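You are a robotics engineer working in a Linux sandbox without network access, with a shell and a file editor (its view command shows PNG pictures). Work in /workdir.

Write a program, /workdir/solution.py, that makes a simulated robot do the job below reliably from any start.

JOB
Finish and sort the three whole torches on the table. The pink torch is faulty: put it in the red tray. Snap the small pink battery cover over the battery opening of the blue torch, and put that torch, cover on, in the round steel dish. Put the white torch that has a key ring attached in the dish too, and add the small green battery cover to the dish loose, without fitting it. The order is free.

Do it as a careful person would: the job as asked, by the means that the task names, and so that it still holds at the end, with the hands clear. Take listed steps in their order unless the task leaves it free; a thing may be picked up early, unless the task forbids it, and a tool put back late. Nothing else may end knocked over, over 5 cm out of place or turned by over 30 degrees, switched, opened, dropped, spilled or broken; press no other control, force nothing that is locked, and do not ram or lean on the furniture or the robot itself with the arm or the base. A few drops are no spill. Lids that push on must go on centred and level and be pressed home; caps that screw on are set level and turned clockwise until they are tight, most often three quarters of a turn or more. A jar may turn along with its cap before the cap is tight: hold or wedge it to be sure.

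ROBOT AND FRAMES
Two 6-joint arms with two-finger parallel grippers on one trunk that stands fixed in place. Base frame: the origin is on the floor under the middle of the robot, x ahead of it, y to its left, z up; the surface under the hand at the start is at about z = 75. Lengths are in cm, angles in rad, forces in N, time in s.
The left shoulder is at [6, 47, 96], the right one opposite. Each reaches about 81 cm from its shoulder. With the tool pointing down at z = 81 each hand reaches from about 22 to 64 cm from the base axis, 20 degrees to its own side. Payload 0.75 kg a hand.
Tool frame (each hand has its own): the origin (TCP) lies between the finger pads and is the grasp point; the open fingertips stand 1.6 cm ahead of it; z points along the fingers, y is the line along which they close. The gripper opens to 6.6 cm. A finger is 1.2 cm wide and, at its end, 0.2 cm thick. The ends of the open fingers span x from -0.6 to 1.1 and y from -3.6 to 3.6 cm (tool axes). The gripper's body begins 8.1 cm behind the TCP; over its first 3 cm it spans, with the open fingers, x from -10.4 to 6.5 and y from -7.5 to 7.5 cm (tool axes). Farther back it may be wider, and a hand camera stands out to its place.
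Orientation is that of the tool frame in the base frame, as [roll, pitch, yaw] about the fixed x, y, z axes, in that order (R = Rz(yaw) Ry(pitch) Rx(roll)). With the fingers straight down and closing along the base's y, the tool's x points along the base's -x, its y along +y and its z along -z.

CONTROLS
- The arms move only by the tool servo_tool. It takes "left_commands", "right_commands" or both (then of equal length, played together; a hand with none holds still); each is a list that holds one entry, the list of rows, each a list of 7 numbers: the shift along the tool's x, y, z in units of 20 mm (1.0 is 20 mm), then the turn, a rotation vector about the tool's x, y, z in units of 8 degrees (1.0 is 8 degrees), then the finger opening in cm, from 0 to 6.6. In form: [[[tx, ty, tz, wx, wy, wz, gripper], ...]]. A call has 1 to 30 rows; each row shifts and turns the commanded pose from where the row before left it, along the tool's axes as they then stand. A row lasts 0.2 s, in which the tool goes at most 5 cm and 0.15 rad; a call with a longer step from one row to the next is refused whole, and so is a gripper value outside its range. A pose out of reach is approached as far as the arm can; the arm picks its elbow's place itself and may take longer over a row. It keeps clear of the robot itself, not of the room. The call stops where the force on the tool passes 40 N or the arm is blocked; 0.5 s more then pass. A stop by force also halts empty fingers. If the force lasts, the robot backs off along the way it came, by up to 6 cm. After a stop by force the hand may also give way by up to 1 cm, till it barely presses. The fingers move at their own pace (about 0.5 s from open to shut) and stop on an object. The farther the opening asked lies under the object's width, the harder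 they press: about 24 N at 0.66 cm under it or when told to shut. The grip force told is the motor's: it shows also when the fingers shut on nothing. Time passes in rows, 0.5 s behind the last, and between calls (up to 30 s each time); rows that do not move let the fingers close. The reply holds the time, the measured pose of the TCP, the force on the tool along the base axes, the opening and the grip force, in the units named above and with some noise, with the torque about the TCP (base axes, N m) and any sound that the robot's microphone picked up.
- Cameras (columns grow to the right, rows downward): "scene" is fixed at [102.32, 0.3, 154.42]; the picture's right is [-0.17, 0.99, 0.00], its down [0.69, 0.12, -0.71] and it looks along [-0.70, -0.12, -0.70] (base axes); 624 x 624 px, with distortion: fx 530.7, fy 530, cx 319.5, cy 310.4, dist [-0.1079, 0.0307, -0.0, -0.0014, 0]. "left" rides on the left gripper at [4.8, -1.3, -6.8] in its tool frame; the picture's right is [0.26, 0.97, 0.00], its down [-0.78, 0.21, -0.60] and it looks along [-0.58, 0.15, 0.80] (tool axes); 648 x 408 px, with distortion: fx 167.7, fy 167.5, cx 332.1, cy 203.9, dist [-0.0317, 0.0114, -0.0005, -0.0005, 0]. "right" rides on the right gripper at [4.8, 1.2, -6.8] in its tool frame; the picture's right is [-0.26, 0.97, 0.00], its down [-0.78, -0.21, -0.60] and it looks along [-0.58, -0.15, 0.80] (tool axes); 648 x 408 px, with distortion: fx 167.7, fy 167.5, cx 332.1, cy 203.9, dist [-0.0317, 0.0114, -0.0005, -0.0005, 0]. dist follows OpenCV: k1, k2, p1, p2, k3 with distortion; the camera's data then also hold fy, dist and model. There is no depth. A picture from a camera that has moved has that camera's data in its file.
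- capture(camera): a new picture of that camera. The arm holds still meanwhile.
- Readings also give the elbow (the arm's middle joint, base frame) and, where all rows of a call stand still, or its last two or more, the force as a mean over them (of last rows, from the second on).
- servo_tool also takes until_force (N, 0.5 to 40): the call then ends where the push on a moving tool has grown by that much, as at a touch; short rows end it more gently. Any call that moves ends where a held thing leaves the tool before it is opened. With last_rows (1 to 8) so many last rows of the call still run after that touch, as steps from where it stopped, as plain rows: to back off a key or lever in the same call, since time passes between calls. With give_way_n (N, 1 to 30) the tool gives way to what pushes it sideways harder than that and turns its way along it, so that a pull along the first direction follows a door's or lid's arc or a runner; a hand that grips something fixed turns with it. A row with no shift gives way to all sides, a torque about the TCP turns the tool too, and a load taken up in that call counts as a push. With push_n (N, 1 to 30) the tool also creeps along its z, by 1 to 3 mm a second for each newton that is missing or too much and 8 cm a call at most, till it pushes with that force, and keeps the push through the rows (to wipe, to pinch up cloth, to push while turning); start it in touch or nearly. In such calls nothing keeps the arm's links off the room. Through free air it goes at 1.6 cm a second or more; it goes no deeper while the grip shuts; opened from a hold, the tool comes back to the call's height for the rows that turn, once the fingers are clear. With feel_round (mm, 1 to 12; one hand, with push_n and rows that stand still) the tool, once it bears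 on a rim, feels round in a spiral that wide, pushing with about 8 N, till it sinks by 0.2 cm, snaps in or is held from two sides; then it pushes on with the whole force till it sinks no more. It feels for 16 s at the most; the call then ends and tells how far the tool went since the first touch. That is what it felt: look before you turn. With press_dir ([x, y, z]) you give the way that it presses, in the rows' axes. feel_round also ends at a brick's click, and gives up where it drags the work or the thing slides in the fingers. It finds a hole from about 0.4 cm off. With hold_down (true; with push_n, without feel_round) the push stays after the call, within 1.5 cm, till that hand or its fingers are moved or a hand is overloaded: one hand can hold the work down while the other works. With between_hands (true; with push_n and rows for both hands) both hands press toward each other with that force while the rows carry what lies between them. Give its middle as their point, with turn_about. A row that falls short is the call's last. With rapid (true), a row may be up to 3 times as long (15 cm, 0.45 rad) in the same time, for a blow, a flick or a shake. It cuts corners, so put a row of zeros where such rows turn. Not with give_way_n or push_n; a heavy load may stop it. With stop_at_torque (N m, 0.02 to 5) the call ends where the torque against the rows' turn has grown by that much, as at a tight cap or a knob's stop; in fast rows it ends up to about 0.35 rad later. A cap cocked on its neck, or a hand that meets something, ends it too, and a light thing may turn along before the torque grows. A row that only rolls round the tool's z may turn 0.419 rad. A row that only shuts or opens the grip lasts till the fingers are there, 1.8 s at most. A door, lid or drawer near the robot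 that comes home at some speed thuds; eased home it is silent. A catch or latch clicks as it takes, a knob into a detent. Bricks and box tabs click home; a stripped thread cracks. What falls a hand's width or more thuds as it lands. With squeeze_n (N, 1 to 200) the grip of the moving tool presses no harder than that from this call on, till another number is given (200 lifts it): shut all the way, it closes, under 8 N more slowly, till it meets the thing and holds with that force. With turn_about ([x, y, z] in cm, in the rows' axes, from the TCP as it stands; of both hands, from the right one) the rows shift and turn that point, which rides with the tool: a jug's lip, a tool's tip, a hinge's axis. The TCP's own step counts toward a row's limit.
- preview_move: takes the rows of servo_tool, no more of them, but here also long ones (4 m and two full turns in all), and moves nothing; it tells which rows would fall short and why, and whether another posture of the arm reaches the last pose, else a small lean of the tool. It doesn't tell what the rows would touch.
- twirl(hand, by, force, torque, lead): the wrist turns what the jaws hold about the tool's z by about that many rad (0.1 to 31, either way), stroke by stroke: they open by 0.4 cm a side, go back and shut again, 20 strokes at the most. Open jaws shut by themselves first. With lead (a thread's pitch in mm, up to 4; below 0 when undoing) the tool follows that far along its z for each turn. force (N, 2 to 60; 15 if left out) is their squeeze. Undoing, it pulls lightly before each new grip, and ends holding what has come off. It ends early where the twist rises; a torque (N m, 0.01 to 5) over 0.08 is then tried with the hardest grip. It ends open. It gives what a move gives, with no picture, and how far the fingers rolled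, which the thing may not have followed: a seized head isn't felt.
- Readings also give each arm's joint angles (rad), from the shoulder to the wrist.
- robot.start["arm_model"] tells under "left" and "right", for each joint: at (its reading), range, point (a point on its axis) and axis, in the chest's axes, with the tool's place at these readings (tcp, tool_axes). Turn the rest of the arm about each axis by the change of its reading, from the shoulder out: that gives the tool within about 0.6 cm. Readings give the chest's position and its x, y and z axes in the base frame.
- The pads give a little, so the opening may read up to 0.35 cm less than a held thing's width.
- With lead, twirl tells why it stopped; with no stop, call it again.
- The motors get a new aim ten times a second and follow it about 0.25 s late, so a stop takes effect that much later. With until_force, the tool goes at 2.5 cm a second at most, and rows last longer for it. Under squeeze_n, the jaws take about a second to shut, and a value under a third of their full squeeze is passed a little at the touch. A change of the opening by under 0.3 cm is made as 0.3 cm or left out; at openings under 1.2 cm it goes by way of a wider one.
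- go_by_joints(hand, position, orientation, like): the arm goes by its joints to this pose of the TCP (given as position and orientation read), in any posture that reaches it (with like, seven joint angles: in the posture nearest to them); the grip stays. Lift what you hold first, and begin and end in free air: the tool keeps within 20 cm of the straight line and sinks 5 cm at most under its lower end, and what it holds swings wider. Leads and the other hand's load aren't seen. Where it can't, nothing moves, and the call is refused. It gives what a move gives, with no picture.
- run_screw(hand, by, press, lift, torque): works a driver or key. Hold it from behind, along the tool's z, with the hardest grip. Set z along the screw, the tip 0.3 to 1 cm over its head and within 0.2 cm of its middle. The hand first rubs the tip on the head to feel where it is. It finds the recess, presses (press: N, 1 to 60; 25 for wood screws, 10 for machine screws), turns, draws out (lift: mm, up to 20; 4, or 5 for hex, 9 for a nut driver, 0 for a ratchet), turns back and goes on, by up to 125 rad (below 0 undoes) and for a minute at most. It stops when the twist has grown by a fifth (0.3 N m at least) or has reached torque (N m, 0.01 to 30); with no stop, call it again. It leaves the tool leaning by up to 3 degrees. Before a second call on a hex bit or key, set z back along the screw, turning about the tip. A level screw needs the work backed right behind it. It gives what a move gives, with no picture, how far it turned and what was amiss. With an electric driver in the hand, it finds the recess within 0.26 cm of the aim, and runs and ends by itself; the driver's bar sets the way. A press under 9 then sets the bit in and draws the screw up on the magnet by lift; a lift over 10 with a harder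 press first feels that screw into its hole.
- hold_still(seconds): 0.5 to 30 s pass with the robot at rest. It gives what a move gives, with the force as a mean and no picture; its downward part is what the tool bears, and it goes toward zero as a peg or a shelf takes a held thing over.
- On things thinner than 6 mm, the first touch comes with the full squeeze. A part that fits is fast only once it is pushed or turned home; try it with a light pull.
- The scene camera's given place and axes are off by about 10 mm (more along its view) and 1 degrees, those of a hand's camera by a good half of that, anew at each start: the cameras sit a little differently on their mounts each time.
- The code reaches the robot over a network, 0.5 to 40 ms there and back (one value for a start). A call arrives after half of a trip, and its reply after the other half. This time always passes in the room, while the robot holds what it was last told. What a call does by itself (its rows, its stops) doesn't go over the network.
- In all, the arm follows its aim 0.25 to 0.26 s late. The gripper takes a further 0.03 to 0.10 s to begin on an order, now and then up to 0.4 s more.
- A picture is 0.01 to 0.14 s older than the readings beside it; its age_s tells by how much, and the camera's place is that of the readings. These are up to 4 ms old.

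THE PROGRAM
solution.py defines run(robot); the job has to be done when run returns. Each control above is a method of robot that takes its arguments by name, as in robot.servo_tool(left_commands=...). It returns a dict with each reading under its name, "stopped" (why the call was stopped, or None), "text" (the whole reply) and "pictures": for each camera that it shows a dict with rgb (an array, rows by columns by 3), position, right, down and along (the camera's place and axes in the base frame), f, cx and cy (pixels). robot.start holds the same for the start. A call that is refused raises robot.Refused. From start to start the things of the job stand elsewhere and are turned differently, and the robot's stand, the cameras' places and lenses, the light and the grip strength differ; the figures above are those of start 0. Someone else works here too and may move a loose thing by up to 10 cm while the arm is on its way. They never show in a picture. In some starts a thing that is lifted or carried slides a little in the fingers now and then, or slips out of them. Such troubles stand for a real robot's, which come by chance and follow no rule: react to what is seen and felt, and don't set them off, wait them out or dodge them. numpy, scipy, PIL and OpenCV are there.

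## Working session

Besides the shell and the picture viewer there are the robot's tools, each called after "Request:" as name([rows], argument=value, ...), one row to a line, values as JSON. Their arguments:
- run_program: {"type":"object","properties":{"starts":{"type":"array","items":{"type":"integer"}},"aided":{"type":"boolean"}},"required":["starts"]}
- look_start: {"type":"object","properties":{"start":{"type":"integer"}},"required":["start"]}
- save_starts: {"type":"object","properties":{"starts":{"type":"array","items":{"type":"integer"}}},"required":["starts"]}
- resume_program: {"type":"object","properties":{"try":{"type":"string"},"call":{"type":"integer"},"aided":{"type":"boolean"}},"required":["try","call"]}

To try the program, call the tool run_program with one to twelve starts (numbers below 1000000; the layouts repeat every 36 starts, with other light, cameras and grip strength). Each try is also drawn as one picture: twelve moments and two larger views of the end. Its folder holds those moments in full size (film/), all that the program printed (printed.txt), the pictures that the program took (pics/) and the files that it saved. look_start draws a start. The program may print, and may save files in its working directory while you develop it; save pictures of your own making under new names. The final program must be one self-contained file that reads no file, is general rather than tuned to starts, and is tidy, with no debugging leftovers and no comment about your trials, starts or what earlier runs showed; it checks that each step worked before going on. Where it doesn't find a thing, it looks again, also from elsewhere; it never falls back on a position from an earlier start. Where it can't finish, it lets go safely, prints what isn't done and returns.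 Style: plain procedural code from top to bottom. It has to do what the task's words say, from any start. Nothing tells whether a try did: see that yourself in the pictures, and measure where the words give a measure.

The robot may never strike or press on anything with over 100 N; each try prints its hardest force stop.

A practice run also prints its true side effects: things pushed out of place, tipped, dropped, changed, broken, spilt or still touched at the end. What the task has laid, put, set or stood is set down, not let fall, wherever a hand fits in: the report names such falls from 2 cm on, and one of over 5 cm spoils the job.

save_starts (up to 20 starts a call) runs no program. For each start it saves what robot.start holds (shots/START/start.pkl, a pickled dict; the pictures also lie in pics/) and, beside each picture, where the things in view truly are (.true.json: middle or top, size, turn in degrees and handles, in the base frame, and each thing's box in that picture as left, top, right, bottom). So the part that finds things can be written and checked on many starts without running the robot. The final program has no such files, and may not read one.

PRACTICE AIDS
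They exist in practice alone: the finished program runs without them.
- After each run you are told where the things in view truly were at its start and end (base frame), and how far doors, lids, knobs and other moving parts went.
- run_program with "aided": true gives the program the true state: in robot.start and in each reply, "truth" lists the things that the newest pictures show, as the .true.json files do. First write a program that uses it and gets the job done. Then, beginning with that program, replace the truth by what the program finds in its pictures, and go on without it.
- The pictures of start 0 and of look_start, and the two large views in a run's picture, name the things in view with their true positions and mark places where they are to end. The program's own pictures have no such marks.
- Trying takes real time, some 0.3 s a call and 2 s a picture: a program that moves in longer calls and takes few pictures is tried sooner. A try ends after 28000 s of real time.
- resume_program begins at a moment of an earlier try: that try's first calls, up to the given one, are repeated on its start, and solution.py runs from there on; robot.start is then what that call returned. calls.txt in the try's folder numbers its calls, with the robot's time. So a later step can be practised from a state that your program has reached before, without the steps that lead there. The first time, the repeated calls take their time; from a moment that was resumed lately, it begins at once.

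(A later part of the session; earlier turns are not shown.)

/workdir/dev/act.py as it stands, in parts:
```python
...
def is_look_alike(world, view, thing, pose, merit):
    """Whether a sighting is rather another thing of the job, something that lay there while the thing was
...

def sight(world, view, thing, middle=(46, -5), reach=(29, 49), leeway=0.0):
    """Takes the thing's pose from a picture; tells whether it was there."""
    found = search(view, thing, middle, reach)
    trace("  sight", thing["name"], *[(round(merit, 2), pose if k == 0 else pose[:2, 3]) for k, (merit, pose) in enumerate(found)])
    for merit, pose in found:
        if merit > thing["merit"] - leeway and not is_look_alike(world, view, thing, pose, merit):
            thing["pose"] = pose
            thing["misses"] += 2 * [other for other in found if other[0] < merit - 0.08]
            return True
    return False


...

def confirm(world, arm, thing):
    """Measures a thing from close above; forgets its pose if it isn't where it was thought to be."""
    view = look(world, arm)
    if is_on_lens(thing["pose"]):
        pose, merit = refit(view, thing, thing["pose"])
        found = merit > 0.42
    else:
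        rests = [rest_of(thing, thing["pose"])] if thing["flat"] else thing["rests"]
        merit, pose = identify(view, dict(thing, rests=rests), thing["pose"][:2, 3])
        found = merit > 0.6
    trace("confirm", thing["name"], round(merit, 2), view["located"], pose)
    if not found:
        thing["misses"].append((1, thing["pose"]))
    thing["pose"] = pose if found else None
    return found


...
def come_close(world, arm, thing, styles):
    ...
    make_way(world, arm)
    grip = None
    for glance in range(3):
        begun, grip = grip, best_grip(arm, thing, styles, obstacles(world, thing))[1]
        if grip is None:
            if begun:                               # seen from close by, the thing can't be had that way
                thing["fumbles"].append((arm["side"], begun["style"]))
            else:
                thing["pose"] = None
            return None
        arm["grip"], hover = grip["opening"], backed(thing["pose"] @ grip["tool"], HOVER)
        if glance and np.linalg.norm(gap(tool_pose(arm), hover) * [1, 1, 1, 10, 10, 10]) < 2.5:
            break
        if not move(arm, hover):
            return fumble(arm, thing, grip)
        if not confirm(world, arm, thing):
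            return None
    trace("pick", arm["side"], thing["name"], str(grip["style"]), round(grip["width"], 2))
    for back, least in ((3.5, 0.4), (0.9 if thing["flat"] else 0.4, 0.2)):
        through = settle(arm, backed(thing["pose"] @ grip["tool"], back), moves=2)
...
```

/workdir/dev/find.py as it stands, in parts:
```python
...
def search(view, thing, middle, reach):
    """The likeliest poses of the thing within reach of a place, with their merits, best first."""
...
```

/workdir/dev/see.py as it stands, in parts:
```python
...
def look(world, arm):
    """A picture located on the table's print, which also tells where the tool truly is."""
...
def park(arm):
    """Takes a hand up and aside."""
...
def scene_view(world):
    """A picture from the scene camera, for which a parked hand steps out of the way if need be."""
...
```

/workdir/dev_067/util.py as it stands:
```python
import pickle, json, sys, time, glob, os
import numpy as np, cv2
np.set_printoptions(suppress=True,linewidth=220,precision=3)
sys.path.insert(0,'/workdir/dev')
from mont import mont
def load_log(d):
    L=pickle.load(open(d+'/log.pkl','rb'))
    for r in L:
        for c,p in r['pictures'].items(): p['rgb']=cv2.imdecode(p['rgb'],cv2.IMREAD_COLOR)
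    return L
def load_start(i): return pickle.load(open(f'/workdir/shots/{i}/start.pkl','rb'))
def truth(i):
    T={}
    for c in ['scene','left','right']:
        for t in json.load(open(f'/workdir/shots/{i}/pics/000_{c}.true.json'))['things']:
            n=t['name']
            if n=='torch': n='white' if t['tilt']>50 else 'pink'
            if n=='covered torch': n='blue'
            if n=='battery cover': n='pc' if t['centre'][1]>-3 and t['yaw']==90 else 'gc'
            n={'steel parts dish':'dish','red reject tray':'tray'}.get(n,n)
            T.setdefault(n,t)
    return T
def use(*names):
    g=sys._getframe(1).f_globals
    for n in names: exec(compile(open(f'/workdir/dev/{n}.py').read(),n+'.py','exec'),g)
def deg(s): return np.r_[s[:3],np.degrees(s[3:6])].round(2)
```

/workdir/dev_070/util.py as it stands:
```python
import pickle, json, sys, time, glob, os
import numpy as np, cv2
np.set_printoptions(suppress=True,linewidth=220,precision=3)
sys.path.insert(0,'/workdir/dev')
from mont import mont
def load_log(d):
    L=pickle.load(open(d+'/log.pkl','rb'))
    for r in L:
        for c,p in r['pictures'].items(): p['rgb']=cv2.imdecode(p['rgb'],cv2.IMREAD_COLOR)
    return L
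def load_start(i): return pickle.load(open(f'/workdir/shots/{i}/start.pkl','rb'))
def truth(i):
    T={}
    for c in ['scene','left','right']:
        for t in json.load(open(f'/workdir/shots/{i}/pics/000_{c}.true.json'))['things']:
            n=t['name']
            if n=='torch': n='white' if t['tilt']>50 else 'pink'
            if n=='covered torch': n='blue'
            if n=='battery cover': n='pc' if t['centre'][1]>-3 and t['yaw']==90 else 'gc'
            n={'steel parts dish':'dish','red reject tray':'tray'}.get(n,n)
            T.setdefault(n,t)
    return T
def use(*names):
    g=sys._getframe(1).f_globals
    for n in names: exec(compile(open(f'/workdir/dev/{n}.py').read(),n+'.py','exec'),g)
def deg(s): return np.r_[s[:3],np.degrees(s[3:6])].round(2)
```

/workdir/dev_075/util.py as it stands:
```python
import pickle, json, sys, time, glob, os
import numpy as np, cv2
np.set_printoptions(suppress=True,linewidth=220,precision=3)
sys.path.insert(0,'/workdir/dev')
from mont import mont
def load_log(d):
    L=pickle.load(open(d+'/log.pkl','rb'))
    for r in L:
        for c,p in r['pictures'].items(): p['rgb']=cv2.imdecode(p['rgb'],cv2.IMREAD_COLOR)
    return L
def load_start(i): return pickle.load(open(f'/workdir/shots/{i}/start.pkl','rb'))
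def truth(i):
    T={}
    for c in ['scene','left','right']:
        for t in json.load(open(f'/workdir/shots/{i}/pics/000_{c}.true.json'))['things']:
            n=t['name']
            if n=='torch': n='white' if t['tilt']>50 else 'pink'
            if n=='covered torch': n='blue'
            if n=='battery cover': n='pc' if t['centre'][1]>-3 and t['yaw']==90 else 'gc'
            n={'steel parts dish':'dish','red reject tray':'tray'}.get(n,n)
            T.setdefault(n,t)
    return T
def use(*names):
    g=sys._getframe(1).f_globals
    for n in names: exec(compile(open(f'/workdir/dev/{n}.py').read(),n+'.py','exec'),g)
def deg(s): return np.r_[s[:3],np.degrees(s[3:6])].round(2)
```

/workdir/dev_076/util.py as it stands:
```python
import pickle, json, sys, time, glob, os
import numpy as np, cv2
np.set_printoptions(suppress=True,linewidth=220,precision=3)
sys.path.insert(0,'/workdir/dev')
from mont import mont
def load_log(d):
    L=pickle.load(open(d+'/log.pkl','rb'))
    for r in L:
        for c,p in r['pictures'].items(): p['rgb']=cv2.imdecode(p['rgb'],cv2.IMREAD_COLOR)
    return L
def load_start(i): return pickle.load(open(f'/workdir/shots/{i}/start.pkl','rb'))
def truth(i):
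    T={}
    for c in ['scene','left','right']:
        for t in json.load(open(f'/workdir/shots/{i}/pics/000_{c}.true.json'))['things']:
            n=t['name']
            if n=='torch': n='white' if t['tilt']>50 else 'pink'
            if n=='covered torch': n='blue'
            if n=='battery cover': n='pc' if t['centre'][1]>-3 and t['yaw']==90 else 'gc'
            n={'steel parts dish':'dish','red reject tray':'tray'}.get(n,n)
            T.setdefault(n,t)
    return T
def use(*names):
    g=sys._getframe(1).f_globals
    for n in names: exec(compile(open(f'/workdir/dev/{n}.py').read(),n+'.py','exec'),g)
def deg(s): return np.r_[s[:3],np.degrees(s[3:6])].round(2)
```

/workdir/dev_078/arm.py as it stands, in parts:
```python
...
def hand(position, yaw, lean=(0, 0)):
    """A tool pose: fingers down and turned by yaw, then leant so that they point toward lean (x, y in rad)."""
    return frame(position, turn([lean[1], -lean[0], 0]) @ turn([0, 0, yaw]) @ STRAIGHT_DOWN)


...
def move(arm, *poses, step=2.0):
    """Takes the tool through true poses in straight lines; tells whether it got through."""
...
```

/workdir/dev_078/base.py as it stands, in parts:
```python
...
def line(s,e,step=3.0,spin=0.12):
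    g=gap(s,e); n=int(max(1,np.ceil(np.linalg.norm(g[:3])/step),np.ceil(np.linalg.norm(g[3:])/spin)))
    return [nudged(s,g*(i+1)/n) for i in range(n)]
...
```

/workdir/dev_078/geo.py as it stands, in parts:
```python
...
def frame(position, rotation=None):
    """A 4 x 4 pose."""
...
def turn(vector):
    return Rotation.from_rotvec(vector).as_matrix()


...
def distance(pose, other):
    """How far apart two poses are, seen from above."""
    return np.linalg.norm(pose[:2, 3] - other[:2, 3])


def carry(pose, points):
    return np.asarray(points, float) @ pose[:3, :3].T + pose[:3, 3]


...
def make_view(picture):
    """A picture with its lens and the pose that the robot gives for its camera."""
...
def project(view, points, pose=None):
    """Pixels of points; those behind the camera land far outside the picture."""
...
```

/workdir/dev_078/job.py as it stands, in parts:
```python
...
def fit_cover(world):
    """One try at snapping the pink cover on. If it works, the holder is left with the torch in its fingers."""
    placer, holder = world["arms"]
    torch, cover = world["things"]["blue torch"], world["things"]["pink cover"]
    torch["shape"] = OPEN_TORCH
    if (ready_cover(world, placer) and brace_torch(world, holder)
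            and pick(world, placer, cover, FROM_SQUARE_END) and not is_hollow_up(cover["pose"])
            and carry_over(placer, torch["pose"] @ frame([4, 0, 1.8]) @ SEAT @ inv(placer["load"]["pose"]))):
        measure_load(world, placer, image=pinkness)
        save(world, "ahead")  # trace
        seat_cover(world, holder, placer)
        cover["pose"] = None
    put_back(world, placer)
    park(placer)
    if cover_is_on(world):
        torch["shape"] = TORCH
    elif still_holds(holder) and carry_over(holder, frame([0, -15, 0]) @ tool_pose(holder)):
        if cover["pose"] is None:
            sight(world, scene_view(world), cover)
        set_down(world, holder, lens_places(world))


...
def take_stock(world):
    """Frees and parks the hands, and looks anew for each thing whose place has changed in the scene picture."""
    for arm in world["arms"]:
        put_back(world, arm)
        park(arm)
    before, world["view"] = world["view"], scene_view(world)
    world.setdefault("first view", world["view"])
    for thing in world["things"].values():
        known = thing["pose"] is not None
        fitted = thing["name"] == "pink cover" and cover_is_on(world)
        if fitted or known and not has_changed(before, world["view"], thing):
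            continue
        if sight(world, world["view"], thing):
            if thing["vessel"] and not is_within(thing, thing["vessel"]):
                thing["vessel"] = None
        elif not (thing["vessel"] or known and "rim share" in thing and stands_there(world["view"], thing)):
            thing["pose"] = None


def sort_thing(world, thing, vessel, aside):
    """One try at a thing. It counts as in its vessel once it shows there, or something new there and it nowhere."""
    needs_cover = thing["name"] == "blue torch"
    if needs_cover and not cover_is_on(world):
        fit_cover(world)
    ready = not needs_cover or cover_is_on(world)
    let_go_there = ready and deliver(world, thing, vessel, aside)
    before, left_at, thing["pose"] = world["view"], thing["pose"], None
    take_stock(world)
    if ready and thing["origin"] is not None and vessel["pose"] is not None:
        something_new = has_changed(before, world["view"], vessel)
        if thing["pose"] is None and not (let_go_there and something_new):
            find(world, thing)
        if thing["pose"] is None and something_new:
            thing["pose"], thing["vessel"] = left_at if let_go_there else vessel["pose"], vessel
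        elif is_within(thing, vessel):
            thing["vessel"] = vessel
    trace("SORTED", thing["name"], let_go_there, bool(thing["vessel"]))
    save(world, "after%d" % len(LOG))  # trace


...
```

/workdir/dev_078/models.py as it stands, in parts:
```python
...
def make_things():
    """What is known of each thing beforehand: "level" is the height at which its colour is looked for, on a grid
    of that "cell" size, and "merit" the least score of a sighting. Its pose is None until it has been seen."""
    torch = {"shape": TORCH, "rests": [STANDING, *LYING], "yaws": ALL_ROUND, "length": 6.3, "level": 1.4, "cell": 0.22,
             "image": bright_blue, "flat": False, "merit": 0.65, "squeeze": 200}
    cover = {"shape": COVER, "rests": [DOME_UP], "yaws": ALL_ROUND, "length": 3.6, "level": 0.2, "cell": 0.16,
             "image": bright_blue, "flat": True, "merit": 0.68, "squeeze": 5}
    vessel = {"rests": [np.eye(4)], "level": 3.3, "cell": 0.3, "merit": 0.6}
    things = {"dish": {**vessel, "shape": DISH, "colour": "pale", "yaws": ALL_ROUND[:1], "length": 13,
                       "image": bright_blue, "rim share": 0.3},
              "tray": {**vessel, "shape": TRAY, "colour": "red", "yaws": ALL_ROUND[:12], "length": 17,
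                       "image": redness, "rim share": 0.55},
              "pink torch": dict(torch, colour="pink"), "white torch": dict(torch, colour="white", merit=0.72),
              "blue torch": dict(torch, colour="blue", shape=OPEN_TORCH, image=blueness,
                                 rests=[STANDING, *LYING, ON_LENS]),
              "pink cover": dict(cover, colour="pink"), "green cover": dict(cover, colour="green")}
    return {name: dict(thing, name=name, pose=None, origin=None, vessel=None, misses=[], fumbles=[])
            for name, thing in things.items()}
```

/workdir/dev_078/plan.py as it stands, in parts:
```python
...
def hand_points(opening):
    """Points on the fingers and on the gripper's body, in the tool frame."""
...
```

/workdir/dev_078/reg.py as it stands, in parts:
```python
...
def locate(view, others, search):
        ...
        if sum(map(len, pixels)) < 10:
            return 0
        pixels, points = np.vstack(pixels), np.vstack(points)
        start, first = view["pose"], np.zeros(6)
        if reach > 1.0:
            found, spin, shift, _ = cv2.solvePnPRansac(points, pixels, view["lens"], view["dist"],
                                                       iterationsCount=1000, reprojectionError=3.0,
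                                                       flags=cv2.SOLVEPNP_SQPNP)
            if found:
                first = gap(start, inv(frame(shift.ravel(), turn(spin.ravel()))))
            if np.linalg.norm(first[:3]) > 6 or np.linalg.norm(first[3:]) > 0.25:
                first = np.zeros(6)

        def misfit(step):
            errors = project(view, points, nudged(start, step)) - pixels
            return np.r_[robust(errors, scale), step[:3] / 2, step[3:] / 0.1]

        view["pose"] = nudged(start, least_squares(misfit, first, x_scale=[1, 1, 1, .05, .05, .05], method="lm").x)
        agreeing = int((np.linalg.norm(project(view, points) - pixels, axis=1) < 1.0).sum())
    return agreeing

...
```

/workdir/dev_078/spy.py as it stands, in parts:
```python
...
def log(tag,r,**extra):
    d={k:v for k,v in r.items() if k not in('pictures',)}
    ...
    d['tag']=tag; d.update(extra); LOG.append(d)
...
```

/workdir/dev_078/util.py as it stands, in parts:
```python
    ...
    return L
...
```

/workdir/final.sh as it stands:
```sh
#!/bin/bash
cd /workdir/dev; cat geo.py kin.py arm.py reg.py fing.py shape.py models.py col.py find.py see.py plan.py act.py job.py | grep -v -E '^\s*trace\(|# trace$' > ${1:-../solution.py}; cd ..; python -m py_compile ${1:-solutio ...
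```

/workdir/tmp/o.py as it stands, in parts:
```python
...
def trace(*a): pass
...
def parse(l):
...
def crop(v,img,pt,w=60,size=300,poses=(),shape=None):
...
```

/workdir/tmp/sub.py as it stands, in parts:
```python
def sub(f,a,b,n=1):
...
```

View /workdir/runs/082_start1037/film/08_324s.png

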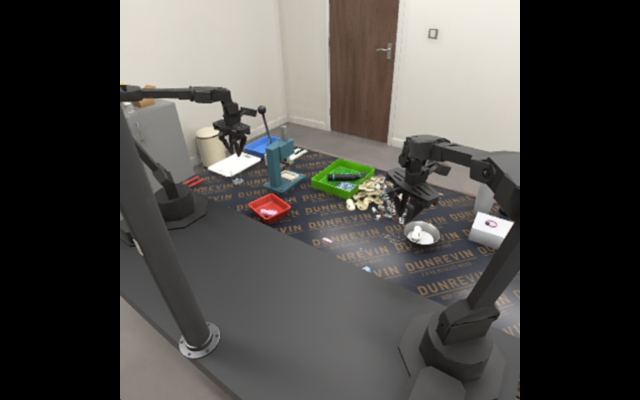

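```bash
cd /workdir; ls shots | head -100 | tr '\n' ' '; ls shots/1037 shots/1037/pics; python - <<'E'
import json,glob
for s in (1037,1044,1001):
    for f in glob.glob(f'/workdir/shots/{s}/pics/*scene*.true.json'):
        d=json.load(open(f))
        d=d if isinstance(d,list) else d.get('things',d)
        for t in d: print(s,{k:v for k,v in t.items() if k not in('box',)})
        break
E
```

```text
0 1 10 1000 1001 1002 1003 1004 1005 1006 1007 1008 1009 1010 1011 1012 1013 1014 1015 1016 1017 1018 1019 1020 1021 1022 1023 1024 1025 1026 1027 1028 1029 1030 1031 1032 1033 1034 1035 1036 1037 1038 1039 1040 1041 1042 1043 1044 1045 1046 1047 1048 1049 1050 1051 1052 1053 1054 1055 1056 1057 1058 1059 11 12 13 14 15 16 17 18 19 2 20 21 22 23 24 25 26 27 28 29 3 30 31 32 33 34 35 4 5 6 7 8 9 shots/1037:
pics
start.pkl

shots/1037/pics:
000_left.json
000_left.png
000_left.true.json
000_right.json
000_right.png
000_right.true.json
000_scene.json
000_scene.png
000_scene.true.json
1037 {'name': 'torch', 'centre': [40.5, 3.6, 76.5], 'size': [6.3, 2.6, 3.2], 'yaw': 139.0, 'tilt': 7, 'foot_top_z': [74.5, 78.5]}
1037 {'name': 'red reject tray', 'centre': [31.4, 27.6, 76.7], 'size': [11.0, 13.0, 3.5], 'yaw': 166.0, 'tilt': 0, 'foot_top_z': [75.0, 78.5]}
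1037 {'name': 'covered torch', 'centre': [21.5, -18.1, 76.5], 'size': [6.3, 2.6, 3.2], 'yaw': 171.0, 'tilt': 7, 'foot_top_z': [74.5, 78.4]}
1037 {'name': 'steel parts dish', 'centre': [47.7, -26.6, 76.7], 'size': [12.0, 11.7, 3.3], 'yaw': -108.0, 'tilt': 0, 'foot_top_z': [75.0, 78.3]}
1037 {'name': 'battery cover', 'centre': [31.1, -16.9, 75.2], 'size': [3.6, 1.3, 0.5], 'yaw': 5.0, 'tilt': 0, 'foot_top_z': [75.0, 75.5]}
1037 {'name': 'torch', 'centre': [59.9, -32.9, 76.2], 'size': [6.3, 2.6, 3.2], 'yaw': -69.0, 'tilt': 100, 'foot_top_z': [74.5, 77.9]}
1037 {'name': 'hair tie', 'centre': [61.7, -46.2, 81.1], 'size': [4.5, 3.9, 1.3], 'yaw': 90.0, 'tilt': 0, 'foot_top_z': [80.4, 81.7]}
1037 {'name': 'tuck box lid', 'centre': [62.0, -47.0, 80.4], 'handles': [[66.9, -47.0, 80.4]], 'moves': 'turns', 'axis': [0.0, -1.0, 0.0], 'pivot': [56.4, -47.0, 80.4], 'now': -0.0, 'shut_open': [0.0, 150.0]}
1037 {'name': 'tuck box', 'centre': [61.7, -47.0, 77.7], 'size': [12.5, 10.5, 5.4], 'yaw': 90.0, 'tilt': 0, 'foot_top_z': [75.0, 80.3]}
1037 {'name': 'battery cover', 'centre': [30.0, 0.0, 75.2], 'size': [3.6, 1.3, 0.5], 'yaw': 90.0, 'tilt': 0, 'foot_top_z': [75.0, 75.5]}
1037 {'name': 'tumbler lid', 'centre': [73.7, -41.6, 92.5], 'size': [7.7, 7.7, 1.3], 'yaw': 90.0, 'tilt': 0, 'foot_top_z': [91.8, 93.1]}
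1037 {'name': 'drinking tumbler', 'centre': [73.7, -41.6, 83.4], 'size': [7.4, 7.2, 16.8], 'yaw': 90.0, 'tilt': 0, 'foot_top_z': [75.0, 91.8]}
1037 {'name': 'mating upper half', 'centre': [52.0, 3.8, 75.7], 'size': [6.3, 3.2, 1.3], 'yaw': 41.0, 'tilt': 0, 'foot_top_z': [75.0, 76.3]}
1037 {'name': 'sponge', 'centre': [59.5, -66.0, 76.6], 'corners': [[56.5, -61.5, 75.3], [56.5, -70.5, 75.3], [62.5, -70.5, 75.3], [62.5, -61.5, 77.9]], 'top_z': 78.2}
1037 {'name': 'index card', 'centre': [46.0, -67.0, 75.1], 'size': [12.7, 7.6, 0.2], 'yaw': 90.0, 'tilt': 0, 'foot_top_z': [75.0, 75.2]}
1037 {'name': 'lower shell', 'centre': [53.5, -0.1, 75.7], 'size': [6.3, 3.2, 1.5], 'yaw': 71.0, 'tilt': 24, 'foot_top_z': [74.3, 77.1]}
1044 {'name': 'torch', 'centre': [47.0, 13.6, 76.5], 'size': [6.3, 2.6, 3.2], 'yaw': 27.0, 'tilt': 7, 'foot_top_z': [74.5, 78.5]}
1044 {'name': 'red reject tray', 'centre': [25.6, 23.2, 76.7], 'size': [11.0, 13.0, 3.5], 'yaw': 152.0, 'tilt': 0, 'foot_top_z': [75.0, 78.5]}
1044 {'name': 'covered torch', 'centre': [24.8, 6.5, 76.5], 'size': [6.3, 2.6, 3.2], 'yaw': -31.0, 'tilt': 7, 'foot_top_z': [74.5, 78.4]}
1044 {'name': 'steel parts dish', 'centre': [41.7, -13.1, 76.7], 'size': [12.0, 11.7, 3.3], 'yaw': -73.0, 'tilt': 0, 'foot_top_z': [75.0, 78.3]}
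1044 {'name': 'battery cover', 'centre': [21.7, -24.2, 75.2], 'size': [3.6, 1.3, 0.5], 'yaw': 134.0, 'tilt': 0, 'foot_top_z': [75.0, 75.5]}
1044 {'name': 'torch', 'centre': [64.9, -22.9, 76.2], 'size': [6.3, 2.6, 3.2], 'yaw': -69.0, 'tilt': 100, 'foot_top_z': [74.5, 77.9]}
1044 {'name': 'battery cover', 'centre': [35.0, 10.0, 75.2], 'size': [3.6, 1.3, 0.5], 'yaw': 90.0, 'tilt': 0, 'foot_top_z': [75.0, 75.5]}
1044 {'name': 'index card', 'centre': [51.0, -57.0, 75.1], 'size': [12.7, 7.6, 0.2], 'yaw': 90.0, 'tilt': 0, 'foot_top_z': [75.0, 75.2]}
1044 {'name': 'tuck box lid', 'centre': [67.0, -37.0, 80.4], 'handles': [[71.9, -37.0, 80.4]], 'moves': 'turns', 'axis': [0.0, -1.0, 0.0], 'pivot': [61.4, -37.0, 80.4], 'now': -0.0, 'shut_open': [0.0, 150.0]}
1044 {'name': 'sponge', 'centre': [64.5, -56.0, 76.6], 'corners': [[61.5, -51.5, 75.3], [61.5, -60.5, 75.3], [67.5, -60.5, 75.3], [67.5, -51.5, 77.9]], 'top_z': 78.2}
1044 {'name': 'mating upper half', 'centre': [57.0, 13.8, 75.7], 'size': [6.3, 3.2, 1.3], 'yaw': 41.0, 'tilt': 0, 'foot_top_z': [75.0, 76.3]}
1044 {'name': 'tuck box', 'centre': [66.7, -37.0, 77.7], 'size': [12.5, 10.5, 5.4], 'yaw': 90.0, 'tilt': 0, 'foot_top_z': [75.0, 80.3]}
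1044 {'name': 'lower shell', 'centre': [58.5, 9.9, 75.7], 'size': [6.3, 3.2, 1.5], 'yaw': 71.0, 'tilt': 24, 'foot_top_z': [74.3, 77.1]}
1044 {'name': 'light module', 'centre': [58.4, 3.9, 75.7], 'size': [3.0, 1.6, 1.1], 'yaw': -131.0, 'tilt': 102, 'foot_top_z': [74.8, 76.6]}
1044 {'name': 'light module', 'centre': [58.1, -2.0, 75.5], 'size': [3.0, 1.6, 1.1], 'yaw': -96.0, 'tilt': 180, 'foot_top_z': [75.0, 76.1]}
1044 {'name': 'mating upper half', 'centre': [63.0, 9.3, 75.7], 'size': [6.3, 3.2, 1.3], 'yaw': -166.0, 'tilt': 0, 'foot_top_z': [75.0, 76.3]}
1001 {'name': 'torch', 'centre': [40.5, 3.6, 76.5], 'size': [6.3, 2.6, 3.2], 'yaw': 139.0, 'tilt': 7, 'foot_top_z': [74.5, 78.5]}
1001 {'name': 'red reject tray', 'centre': [31.4, 27.6, 76.7], 'size': [11.0, 13.0, 3.5], 'yaw': 166.0, 'tilt': 0, 'foot_top_z': [75.0, 78.5]}
1001 {'name': 'covered torch', 'centre': [21.5, -18.1, 76.5], 'size': [6.3, 2.6, 3.2], 'yaw': 171.0, 'tilt': 7, 'foot_top_z': [74.5, 78.4]}
1001 {'name': 'steel parts dish', 'centre': [47.7, -26.6, 76.7], 'size': [12.0, 11.7, 3.3], 'yaw': -108.0, 'tilt': 0, 'foot_top_z': [75.0, 78.3]}
1001 {'name': 'battery cover', 'centre': [31.1, -16.9, 75.2], 'size': [3.6, 1.3, 0.5], 'yaw': 5.0, 'tilt': 0, 'foot_top_z': [75.0, 75.5]}
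1001 {'name': 'torch', 'centre': [59.9, -32.9, 76.2], 'size': [6.3, 2.6, 3.2], 'yaw': -69.0, 'tilt': 100, 'foot_top_z': [74.5, 77.9]}
1001 {'name': 'battery cover', 'centre': [30.0, 0.0, 75.2], 'size': [3.6, 1.3, 0.5], 'yaw': 90.0, 'tilt': 0, 'foot_top_z': [75.0, 75.5]}
1001 {'name': 'hair tie', 'centre': [61.7, -46.2, 81.1], 'size': [4.5, 3.9, 1.3], 'yaw': 90.0, 'tilt': 0, 'foot_top_z': [80.4, 81.7]}
1001 {'name': 'tuck box lid', 'centre': [62.0, -47.0, 80.4], 'handles': [[66.9, -47.0, 80.4]], 'moves': 'turns', 'axis': [0.0, -1.0, 0.0], 'pivot': [56.4, -47.0, 80.4], 'now': -0.0, 'shut_open': [0.0, 150.0]}
1001 {'name': 'tuck box', 'centre': [61.7, -47.0, 77.7], 'size': [12.5, 10.5, 5.4], 'yaw': 90.0, 'tilt': 0, 'foot_top_z': [75.0, 80.3]}
1001 {'name': 'index card', 'centre': [46.0, -67.0, 75.1], 'size': [12.7, 7.6, 0.2], 'yaw': 90.0, 'tilt': 0, 'foot_top_z': [75.0, 75.2]}
1001 {'name': 'tumbler lid', 'centre': [73.7, -41.6, 92.5], 'size': [7.7, 7.7, 1.3], 'yaw': 90.0, 'tilt': 0, 'foot_top_z': [91.8, 93.1]}
1001 {'name': 'mating upper half', 'centre': [52.0, 3.8, 75.7], 'size': [6.3, 3.2, 1.3], 'yaw': 41.0, 'tilt': 0, 'foot_top_z': [75.0, 76.3]}
1001 {'name': 'lower shell', 'centre': [53.5, -0.1, 75.7], 'size': [6.3, 3.2, 1.5], 'yaw': 71.0, 'tilt': 24, 'foot_top_z': [74.3, 77.1]}
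1001 {'name': 'sponge', 'centre': [59.5, -66.0, 76.6], 'corners': [[56.5, -61.5, 75.3], [56.5, -70.5, 75.3], [62.5, -70.5, 75.3], [62.5, -61.5, 77.9]], 'top_z': 78.2}
1001 {'name': 'light module', 'centre': [53.4, -6.1, 75.7], 'size': [3.0, 1.6, 1.1], 'yaw': -131.0, 'tilt': 102, 'foot_top_z': [74.8, 76.6]}
```

```bash
cd /workdir; python - <<'E'
import sys; sys.path.insert(0,'tmp')
from o import *
import json
rows=[]
for s in list(range(36)):
    d=json.load(open(f'/workdir/shots/{s}/pics/000_scene.true.json')); d=d if isinstance(d,list) else d['things']
    b=[t for t in d if t['name']=='tuck box']; c=json.load(open(f'/workdir/shots/{s}/pics/000_scene.json'))
    g=lambda n:[t['centre'][:2] for t in d if t['name']==n]
    print(s,b and b[0]['centre'],b and b[0]['yaw'],np.round(c['position']),g('torch'),g('red reject tray'))
E
```

```text
0 [66.7, -37.0, 77.7] 90.0 [102.   0. 154.] [[47.0, 13.6], [64.9, -22.9]] [[25.6, 23.2]]
1 [] [] [ 78. -67. 144.] [[44.3, -4.1], [64.9, -32.9]] [[36.6, 19.6]]
2 [] [] [ 99.  -1. 157.] [[41.8, 1.5], [64.9, -22.9]] [[33.0, 27.9]]
3 [] [] [ 84. -46. 159.] [[53.2, 15.4], [69.9, -27.9]] [[38.5, 29.1]]
4 [] [] [ 81.  53. 162.] [[47.4, 20.1], [64.9, -22.9]] [[31.9, 35.6]]
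5 [] [] [ 86.  -8. 167.] [[45.6, -5.5], [59.9, -32.9]] [[31.3, 23.2]]
6 [] [] [110. -35. 139.] [[42.4, -2.0], [65.0, -32.9]] [[39.8, 24.6]]
7 [61.7, -42.0, 77.7] 90.0 [ 94. -81. 179.] [[40.0, -0.7], [59.9, -27.9]] [[26.3, 26.4]]
8 [] [] [ 76. -44. 158.] [[42.1, 8.3], [59.9, -27.9]] [[35.3, 32.2]]
9 [] [] [107.  -7. 151.] [[43.5, 10.0], [64.9, -27.9]] [[38.0, 25.3]]
10 [] [] [107. -12. 141.] [[48.9, 16.7], [64.9, -22.9]] [[28.2, 13.0]]
11 [] [] [108.  46. 140.] [[46.9, 2.9], [69.9, -27.9]] [[42.3, 31.0]]
12 [] [] [ 97.  -8. 178.] [[53.6, 12.0], [69.9, -27.9]] [[29.0, 20.5]]
13 [] [] [ 97. -21. 162.] [[41.8, -3.3], [65.0, -32.9]] [[38.6, 27.9]]
14 [] [] [ 97.  36. 153.] [[49.2, -4.3], [64.9, -27.9]] [[30.7, 27.3]]
15 [] [] [ 87.  35. 157.] [[41.6, 2.1], [64.9, -32.9]] [[31.5, 18.7]]
16 [] [] [ 86.  60. 146.] [[46.9, 17.9], [64.9, -22.9]] [[28.9, 29.7]]
17 [] [] [117.  39. 191.] [[50.5, -0.7], [69.9, -27.8]] [[41.2, 33.2]]
18 [] [] [ 72. -43. 162.] [[44.8, -0.1], [59.9, -27.9]] [[33.2, 16.8]]
19 [] [] [ 90.  54. 145.] [[49.7, 20.0], [69.9, -17.9]] [[32.2, 25.7]]
20 [] [] [100. -35. 142.] [[46.9, 8.9], [64.9, -22.9]] [[36.9, 22.7]]
21 [] [] [ 99. -16. 156.] [[44.4, 4.8], [64.9, -22.9]] [[37.0, 28.6]]
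22 [66.7, -47.0, 77.7] 90.0 [ 79.  41. 152.] [[47.0, -4.2], [64.9, -32.9]] [[40.7, 11.5]]
23 [66.7, -42.0, 77.7] 90.0 [ 94.  28. 163.] [[48.6, -0.7], [64.9, -27.9]] [[35.0, 31.8]]
24 [] [] [103.  21. 149.] [[45.2, -4.4], [59.9, -22.9]] [[26.9, 32.8]]
25 [61.7, -42.0, 77.7] 90.0 [ 89.  -4. 165.] [[44.9, 0.6], [59.9, -27.9]] [[35.4, 28.5]]
26 [71.7, -42.0, 77.7] 90.0 [ 65.  61. 158.] [[52.9, 3.4], [69.9, -27.9]] [[36.5, 26.0]]
27 [] [] [108. -34. 146.] [[54.0, -7.3], [69.9, -27.9]] [[38.2, 31.1]]
28 [] [] [ 96. -37. 151.] [[43.2, 9.6], [64.9, -27.9]] [[31.6, 27.9]]
29 [61.7, -47.0, 77.7] 90.0 [ 81.  52. 150.] [[40.5, 3.6], [59.9, -32.9]] [[31.4, 27.6]]
30 [] [] [ 79.  43. 165.] [[48.1, 2.4], [64.9, -22.9]] [[37.7, 38.4]]
31 [61.7, -47.0, 77.7] 90.0 [106.  -4. 149.] [[39.9, -5.6], [59.9, -32.9]] [[31.5, 15.3]]
32 [] [] [ 98.  -6. 154.] [[44.4, 4.6], [64.9, -32.9]] [[27.5, 3.7]]
33 [] [] [ 81. -34. 161.] [[45.5, -4.2], [59.9, -27.9]] [[32.0, 24.4]]
34 [] [] [108.  -4. 150.] [[50.2, -2.5], [69.9, -27.9]] [[27.2, 15.0]]
35 [] [] [102.  63. 177.] [[42.5, 1.5], [64.9, -22.9]] [[30.7, 25.7]]
```

```bash
cd /workdir; python - <<'E'
import sys; sys.path.insert(0,'tmp')
from o import *
import json
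ims=[]
for s,off in ((0,(0,0)),(1,(0,-10)),(4,(0,0)),(1037,(-5,-10))):
    st=pickle.load(open(f'/workdir/shots/{s}/start.pkl','rb')); v=make_view(st['pictures']['scene']); v['pose']=v['given']
    img=v['rgb']; c=np.array([52+off[0],46+off[1],88.]); w=200; size=480
    o=crop(v,img,c,w,size); cc=project(v,c); k=size/w
    P=lambda p: tuple(np.int32((project(v,np.array(p,float)+[*off,0])-cc)*k+size/2))
    for z,col in ((75,(0,255,255)),(95,(0,0,255)),(105,(255,0,255))):
        q=[(48,43,z),(60,43,z),(60,50,z),(48,50,z)]
        for a,b in zip(q,q[1:]+q[:1]): cv2.line(o,P(a),P(b),col,1)
    ims.append(o)
cv2.imwrite('tmp/m.png',np.vstack([np.hstack(ims[:2]),np.hstack(ims[2:])]))
E
```

```text
(no output)
```

View /workdir/tmp/m.png

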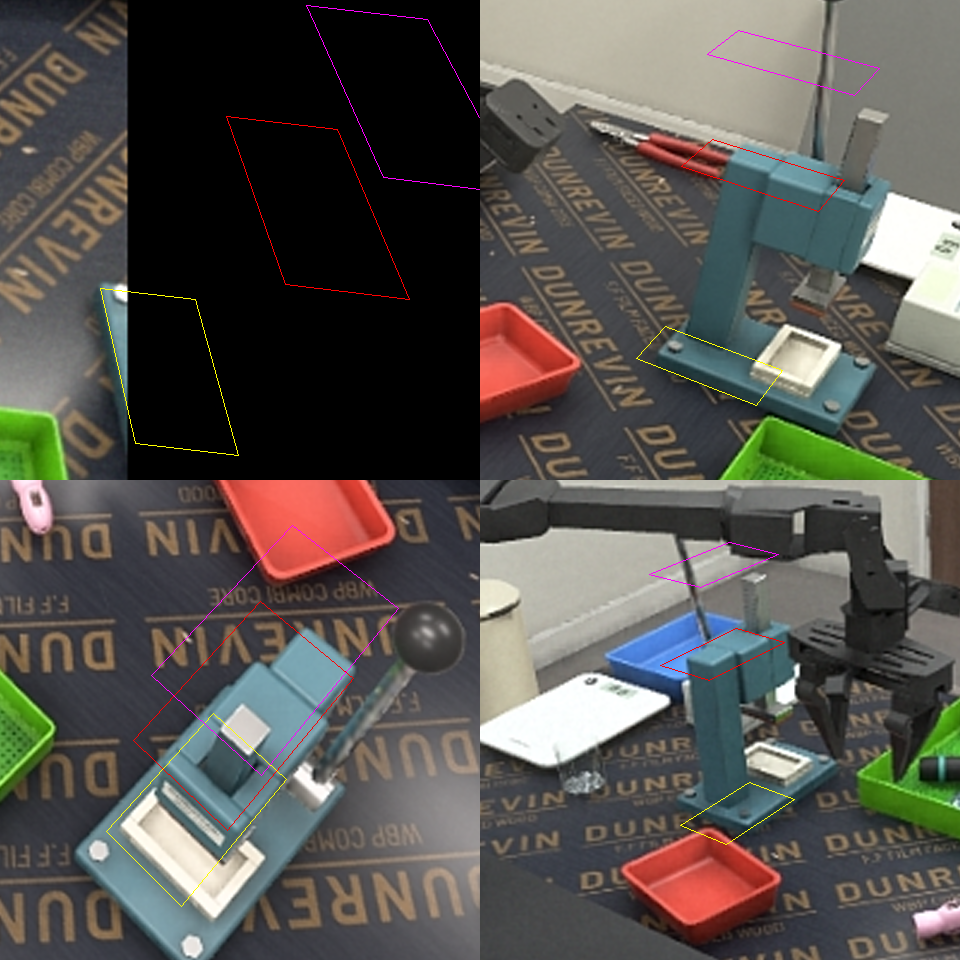

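```bash
cd /workdir; cat > tmp/clear.py <<'E'
import sys; sys.path.insert(0,'/workdir/tmp')
from o import *
import json,os
def offset(s):
    d=json.load(open(f'/workdir/shots/{s%36}/pics/000_scene.true.json')); d=d if isinstance(d,list) else d['things']
    w=[t['centre'] for t in d if t['name']=='torch' and t['centre'][0]>58 and t['centre'][1]<-15][0]
    return np.array([5*round((w[0]-64.9)/5),5*round((w[1]+22.9)/5),0])
BOX={'press':[((51,46,75),(65,52,95.5)),((60,47,75),(64,51,102)),((49,44,75),(67,54,77)),((52,53,95),(62,56,113))],'tumbler':[((74.8,-35.5,75),(82.6,-27.7,93.1))],'box':[((61.4,-43.3,75),(72,-30.7,81.7))]}
def dist(P,boxes,off): return min(np.linalg.norm(np.maximum(np.maximum(np.array(a)+off-P,P-np.array(b)-off),0),axis=1).min() for a,b in boxes)
pts=np.vstack([hand_points(4),[(x,y,z) for x in(-4,0,4,6.5) for y in(-3,3) for z in(-12,-16,-20)]])
for d in sorted(sum([glob.glob(f'/workdir/runs/{b}_start*') for b in sys.argv[1:]],[])):
    if not os.path.exists(d+'/log.pkl'): continue
    L=pickle.load(open(d+'/log.pkl','rb')); off=offset(int(d.split('start')[1])); best={k:(99,) for k in BOX}; last=L[0]
    for n,r in enumerate(L):
        if r['tag']=='servo_tool':
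            for side in('left','right'):
                rows=r['args'].get(side+'_commands')
                if rows:
                    p=frame(last[side+'_position'],Rotation.from_euler('xyz',last[side+'_orientation']).as_matrix())
                    for w in rows[0]:
                        p=p@frame(2*np.array(w[:3]),turn(np.radians(8)*np.array(w[3:6])))
                        P=carry(p,pts)
                        for k in (['press'] if side=='left' else ['tumbler','box']):
                            best[k]=min(best[k],(round(dist(P,BOX[k],off),1),n,tuple(p[:3,3].round())))
        if 'left_position' in r: last=r
    print(d.split('/')[-1],off[:2],*[f'{k} {v[0]} @{v[1]} {np.array(v[2])}' if v[0]<5 else '' for k,v in best.items()])
E
ls runs | sed 's/_.*//' | uniq -c | tail -12 | tr '\n' ' '; python tmp/clear.py 07[5-9] 08* 2>&1 | grep -E "press|tumbler|box"
```

```text
      1 069       8 070       2 071       1 072       2 073       2 074      12 075      12 076       1 077       5 078      12 079       7 082 075_start72 [0 0]  tumbler 4.5 @102 [ 66. -26.  77.] box 0.9 @105 [ 65. -26.  77.]
075_start73 [  0 -10]   box 3.5 @89 [ 65. -34.  77.]
075_start74 [0 0]   box 1.9 @93 [ 65. -24.  76.]
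075_start75 [ 5 -5]   box 1.4 @95 [ 70. -31.  76.]
075_start76 [0 0]  tumbler 4.8 @102 [ 66. -25.  78.] box 1.4 @105 [ 65. -25.  76.]
075_start77 [ -5 -10]  tumbler 4.6 @120 [ 61. -35.  78.] box 2.6 @120 [ 61. -35.  78.]
075_start78 [  0 -10]   box 3.7 @104 [ 66. -34.  77.]
075_start79 [-5 -5]  tumbler 3.4 @90 [ 61. -30.  77.] box 2.6 @89 [ 61. -30.  78.]
075_start80 [-5 -5]  tumbler 3.9 @105 [ 60. -30.  81.] box 2.4 @110 [ 60. -30.  76.]
075_start81 [ 0 -5]   box 3.8 @90 [ 65. -29.  77.]
075_start82 [0 0]   box 1.8 @93 [ 65. -25.  77.]
075_start83 [ 5 -5]   box 1.7 @95 [ 70. -31.  76.]
076_start84 [ 5 -5]   box 2.4 @99 [ 70. -30.  77.]
076_start85 [  0 -10]   box 2.0 @121 [ 65. -35.  76.]
076_start86 [ 0 -5]   box 2.1 @93 [ 65. -29.  77.]
076_start87 [  0 -10]   box 3.4 @102 [ 66. -35.  77.]
076_start88 [0 0]   box 1.7 @104 [ 65. -25.  77.]
076_start89 [ 5 -5]   box 2.1 @89 [ 70. -30.  77.]
076_start90 [-5 -5]  tumbler 4.1 @87 [ 60. -30.  81.] box 2.4 @90 [ 61. -30.  77.]
076_start91 [5 5]   box 0.0 @91 [ 70. -21.  77.]
076_start92 [0 0]   box 2.2 @161 [ 65. -24.  77.]
076_start93 [0 0]   box 1.4 @76 [ 65. -25.  76.]
076_start94 [  0 -10]   box 3.6 @89 [ 66. -35.  77.]
076_start95 [ 0 -5]   box 2.8 @95 [ 65. -30.  76.]
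078_start85 [  0 -10]   box 2.1 @96 [ 65. -35.  76.]
078_start88 [0 0]   box 1.8 @89 [ 65. -25.  77.]
078_start92 [0 0]   box 1.6 @108 [ 65. -24.  77.]
078_start93 [0 0]   box 1.4 @93 [ 65. -25.  76.]
078_start94 [  0 -10]   box 3.8 @112 [ 66. -34.  77.]
079_start100 [ 0 -5]   box 2.3 @120 [ 65. -30.  76.]
079_start101 [ -5 -10]  tumbler 3.4 @87 [ 60. -36.  85.] box 2.5 @92 [ 61. -35.  77.]
079_start102 [0 0]   box 2.1 @92 [ 65. -24.  77.]
079_start103 [ -5 -10]  tumbler 2.1 @142 [ 61. -35.  77.] box 1.9 @145 [ 60. -35.  76.]
079_start104 [  0 -10]   box 3.1 @91 [ 65. -35.  76.]
079_start105 [-5 -5]  tumbler 3.2 @88 [ 62. -36.  85.] box 1.5 @88 [ 62. -36.  85.]
079_start106 [ 5 -5]   box 3.3 @93 [ 70. -28.  77.]
079_start107 [0 0]  tumbler 3.7 @94 [ 66. -26.  79.] box 0.7 @92 [ 65. -26.  76.]
079_start96 [-5  0]  tumbler 4.7 @90 [ 61. -25.  77.] box 2.0 @90 [ 61. -25.  77.]
079_start97 [-5 -5]  tumbler 3.4 @91 [ 61. -30.  77.] box 1.9 @94 [ 60. -30.  76.]
079_start98 [ 5 -5]   box 2.3 @103 [ 70. -30.  77.]
079_start99 [ 5 -5]   box 3.4 @92 [ 70. -29.  77.]
082_start1009 [  0 -10]   box 3.4 @95 [ 65. -34.  76.]
082_start1029 [0 0]   box 1.4 @116 [ 65. -25.  77.]
082_start103 [ -5 -10]  tumbler 2.1 @106 [ 61. -35.  77.] box 1.9 @109 [ 60. -35.  76.]
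082_start1037 [ -5 -10] press 0.0 @133 [47. 25. 90.] tumbler 3.6 @98 [ 61. -35.  78.] box 2.3 @100 [ 60. -35.  76.]
082_start1044 [0 0]  tumbler 4.3 @89 [ 66. -25.  80.] box 1.0 @85 [ 65. -26.  77.]
082_start1049 [ -5 -10]  tumbler 4.6 @123 [ 61. -34.  80.] box 2.3 @119 [ 61. -35.  77.]
082_start105 [-5 -5]  tumbler 4.0 @97 [ 61. -30.  78.] box 2.0 @96 [ 61. -30.  77.]
```

```bash
cd /workdir; cat > tmp/mer.py <<'E'
import sys; sys.path.insert(0,'/workdir/tmp')
from o import *
import json,os,collections
R=collections.defaultdict(lambda:([],[])); H=collections.defaultdict(list); seen=set()
for d in sorted(glob.glob('/workdir/runs/0[678]*_start*'),reverse=True):
    s=int(d.split('start')[1])
    if not os.path.exists(d+'/trace.txt'): continue
    lines=open(d+'/trace.txt').read().splitlines()
    for l in lines:
        m=re.match(r'\d+ confirm (\w+ \w+) ([\d.]+)',l)
        if m: H[m[1]].append(float(m[2]))
    if s in seen: continue
    seen.add(s)
    t=json.load(open(f'/workdir/shots/{s%36}/pics/000_scene.true.json')); t=t if isinstance(t,list) else t['things']
    P=np.array([x['centre'][:2] for x in t if x['name'] in('torch','covered torch','battery cover','steel parts dish','red reject tray')])
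    for l in [l for l in lines if ' sight ' in l][:7]:
        m=re.match(r'\d+\s+sight ([a-z ]+?) ([\d.]+) <',l)
        if m: R[m[1]][int(np.linalg.norm(P-parse(l)[:2,3],axis=1).min()>2.5)].append((float(m[2]),s))
for k,(a,b) in R.items(): print(k,len(a),'true low',sorted(a)[:9],'false',sorted(b)[::-1][:6])
for k,v in H.items(): print(k,len(v),np.percentile(v,[1,2,5,10,25,50]).round(2))
E
python tmp/mer.py
```

```text
dish 59 true low [(0.71, 83), (0.76, 11), (0.78, 61), (0.78, 67), (0.79, 62), (0.79, 84), (0.8, 8), (0.8, 104), (0.81, 71)] false []
tray 61 true low [(0.63, 76), (0.77, 11), (0.77, 81), (0.79, 80), (0.81, 83), (0.81, 1037), (0.82, 99), (0.82, 103), (0.83, 67)] false []
pink torch 61 true low [(0.74, 104), (0.76, 1037), (0.77, 87), (0.78, 75), (0.78, 81), (0.78, 101), (0.78, 1049), (0.79, 16), (0.79, 84)] false []
white torch 59 true low [(0.73, 85), (0.76, 62), (0.79, 88), (0.8, 9), (0.8, 59), (0.8, 72), (0.8, 106), (0.8, 1029), (0.81, 73)] false [(0.73, 67), (0.58, 103)]
blue torch 59 true low [(0.71, 86), (0.71, 101), (0.73, 71), (0.75, 79), (0.75, 1029), (0.76, 104), (0.77, 81), (0.77, 87), (0.77, 96)] false [(0.64, 1037), (0.57, 67)]
pink cover 61 true low [(0.81, 71), (0.87, 19), (0.87, 84), (0.88, 63), (0.88, 81), (0.88, 87), (0.88, 104), (0.89, 16), (0.89, 66)] false []
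green cover 59 true low [(0.72, 106), (0.74, 105), (0.76, 1037), (0.83, 70), (0.84, 61), (0.84, 1009), (0.86, 9), (0.86, 75), (0.87, 80)] false [(0.69, 1044)]
pink torch 83 [0.76 0.77 0.8  0.81 0.83 0.85]
green cover 124 [0.67 0.67 0.69 0.74 0.82 0.9 ]
white torch 86 [0.4  0.4  0.71 0.75 0.78 0.81]
pink cover 328 [0.78 0.79 0.8  0.82 0.9  0.93]
blue torch 321 [0.68 0.69 0.76 0.77 0.82 0.88]
```

```bash
cd /workdir; cp -r dev dev_082; cat > tmp/ed.py <<'E'
from sub import sub
s=open('/workdir/dev/act.py').read()
a=s.index('def sight(world'); b=s.index('def confirm(')
s=s[:a]+'''def sightings(world, view, thing, middle=(46, -5), reach=(29, 49)):
    """The merits and poses of what may be the thing in a picture."""
    found = search(view, thing, middle, reach)
    trace("  sight", thing["name"], *[(round(merit, 2), pose if k == 0 else pose[:2, 3]) for k, (merit, pose) in enumerate(found)])
    return [(merit, pose) for merit, pose in found if not is_look_alike(world, view, thing, pose, merit)]


def accept(thing, found, leeway=0.0):
    """Takes the best of these sightings for the thing and rules out much poorer ones elsewhere, if it is good
    enough; tells whether it is."""
    merit, pose = max(found, key=lambda pair: pair[0], default=(0, None))
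    if merit <= thing["merit"] - leeway:
        return False
    thing["pose"] = pose
    thing["misses"] += 2 * [other for other in found if other[0] < merit - 0.08 and distance(other[1], pose) > 2.5]
    return True


def find(world, thing):
    """Looks for a thing till it shows clearly: with the scene camera, then with the hands from several places.
    In the end a poorer sighting will do, the more so for a cover by a vessel, whose rim can half hide it."""
    free = [arm for arm in world["arms"] if not arm["load"]]
    for arm in free:
        park(arm)
    views = [scene_view(world)]
    found = sightings(world, views[0], thing)
    for arm in free:
        side = 1 if arm["side"] == "left" else -1
        for x, y, lean in ((30, 26, 0), (46, 22, 0), (48, 20, 0.4), (48, 4, 0.4), (46, 4, 0), (30, 6, 0)):
            if all(merit <= thing["merit"] for merit, _ in found):
                move(arm, hand([x, y * side, 98], -0.5 * side, (lean, 0)))
                views.append(look(world, arm))
                found += sightings(world, views[-1], thing, (x + 5 + 10 * lean, (y - 3) * side), 17)
        park(arm)
    if accept(thing, found, 0.06):
        return True
    rims = [other["pose"][:2, 3] for other in world["things"].values()
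            if "rim share" in other and other["pose"] is not None]
    if thing.get("flat") and accept(thing, [pair for view in views for middle in rims
                                            for pair in sightings(world, view, thing, middle, 9)], 0.16):
        return True
    thing["pose"], thing["misses"] = None, [miss for miss in thing["misses"] if miss[0] < 1]
    return False


'''+s[b:]
open('/workdir/dev/act.py','w').write(s)
sub('act.py','''            else:
                thing["pose"] = None
            return None
        arm["grip"], hover''','''            else:
                rule_out(thing)
            return None
        arm["grip"], hover''')
sub('act.py','''def confirm(world, arm, thing):
    """Measures a thing from close above; forgets its pose if it isn't where it was thought to be."""''','''def rule_out(thing):
    """Forgets a thing's pose, and counts that place against later sightings."""
    thing["misses"].append((1, thing["pose"]))
    thing["pose"] = None


def confirm(world, arm, thing):
    """Measures a thing from close above; tells whether it is where it was thought to be."""''')
sub('act.py','''    if not found:
        thing["misses"].append((1, thing["pose"]))
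    thing["pose"] = pose if found else None
    return found''','''    if found:
        thing["pose"] = pose
    else:
        rule_out(thing)
    return found''')
sub('job.py','sight(world, scene_view(world), cover)','accept(cover, sightings(world, scene_view(world), cover), 0.06)')
sub('job.py','if sight(world, world["view"], thing):','if accept(thing, sightings(world, world["view"], thing)):')
sub('models.py','"merit": 0.65','"merit": 0.71')
sub('models.py','"merit": 0.68','"merit": 0.74')
sub('models.py','merit=0.72','merit=0.78')
sub('models.py','''"merit" the least score of a sighting. Its pose is None until it has been seen.''','''"merit" the least score of a clear sighting. Its pose is None until it is seen.''')
E
cd tmp && python ed.py; cd ..; grep -n "sight(" dev/{act,job,see,plan,find}.py; grep -n '"merit"' dev/{act,job,see,plan,find,models}.py; cat final.sh
```

```text
dev/act.py:29:    if merit <= thing["merit"] - leeway:
dev/act.py:47:            if all(merit <= thing["merit"] for merit, _ in found):
dev/models.py:84:    of that "cell" size, and "merit" the least score of a clear sighting. Its pose is None until it is seen."""
dev/models.py:86:             "image": bright_blue, "flat": False, "merit": 0.71, "squeeze": 200}
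dev/models.py:88:             "image": bright_blue, "flat": True, "merit": 0.74, "squeeze": 5}
dev/models.py:89:    vessel = {"rests": [np.eye(4)], "level": 3.3, "cell": 0.3, "merit": 0.6}
#!/bin/bash
cd /workdir/dev; cat geo.py kin.py arm.py reg.py fing.py shape.py models.py col.py find.py see.py plan.py act.py job.py | grep -v -E '^\s*trace\(|# trace$' > ${1:-../solution.py}; cd ..; python -m py_compile ${1:-solution.py}
```

```bash
cd /workdir; cat runs/0[678]*/trace.txt | grep -E "sight (dish|tray)" | grep -E "> 0\." | sed -E 's/^[0-9]+ +sight (\w+) ([0-9.]+) <\[([^]]*)\].*> (0\.[0-9]+) \[([^]]*)\].*/\1 \2 \4 \5/' | sort -k3 -r | head -12; echo; cat runs/0[678]*/trace.txt | grep -E "sight (dish|tray) 0\.[56]" | cut -c1-100 | sort -k4 | head -30
```

```text
dish 0.77 0.6 67.11 16.74
dish 0.82 0.57 66.94 16.7 
dish 0.82 0.56 67.15 16.72
dish 0.9 0.55 63.16 17.69

63   sight tray 0.59 <[32.41 35.49 75.  ] [  1.  -1. 154.]>
27   sight tray 0.63 <[32.39 35.51 75.  ] [  1.  -1. 154.]>
47   sight tray 0.63 <[32.46 35.47 75.  ] [  1.  -0. 155.]>
296   sight dish 0.64 <[ 49.81 -14.72  75.  ] [ -1.  -2. -13.]>
347   sight dish 0.66 <[ 43.65 -31.31  75.  ] [ 1. -1.  5.]>
249   sight dish 0.67 <[ 49.57 -25.94  75.01] [2. 2. 0.]>
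```

```bash
cd /workdir; cat > tmp/ed.py <<'E'
from sub import sub
sub('models.py','"cell": 0.3, "merit": 0.6}','"cell": 0.3, "merit": 0.66}')
sub('job.py','''    if ready and thing["origin"] is not None and vessel["pose"] is not None:''','''    if ready and thing["origin"] is not None and (vessel["pose"] is not None or find(world, vessel)):''')
E
cd tmp && python ed.py; cd ..; ./mk.sh
```

```text
(no output)
```

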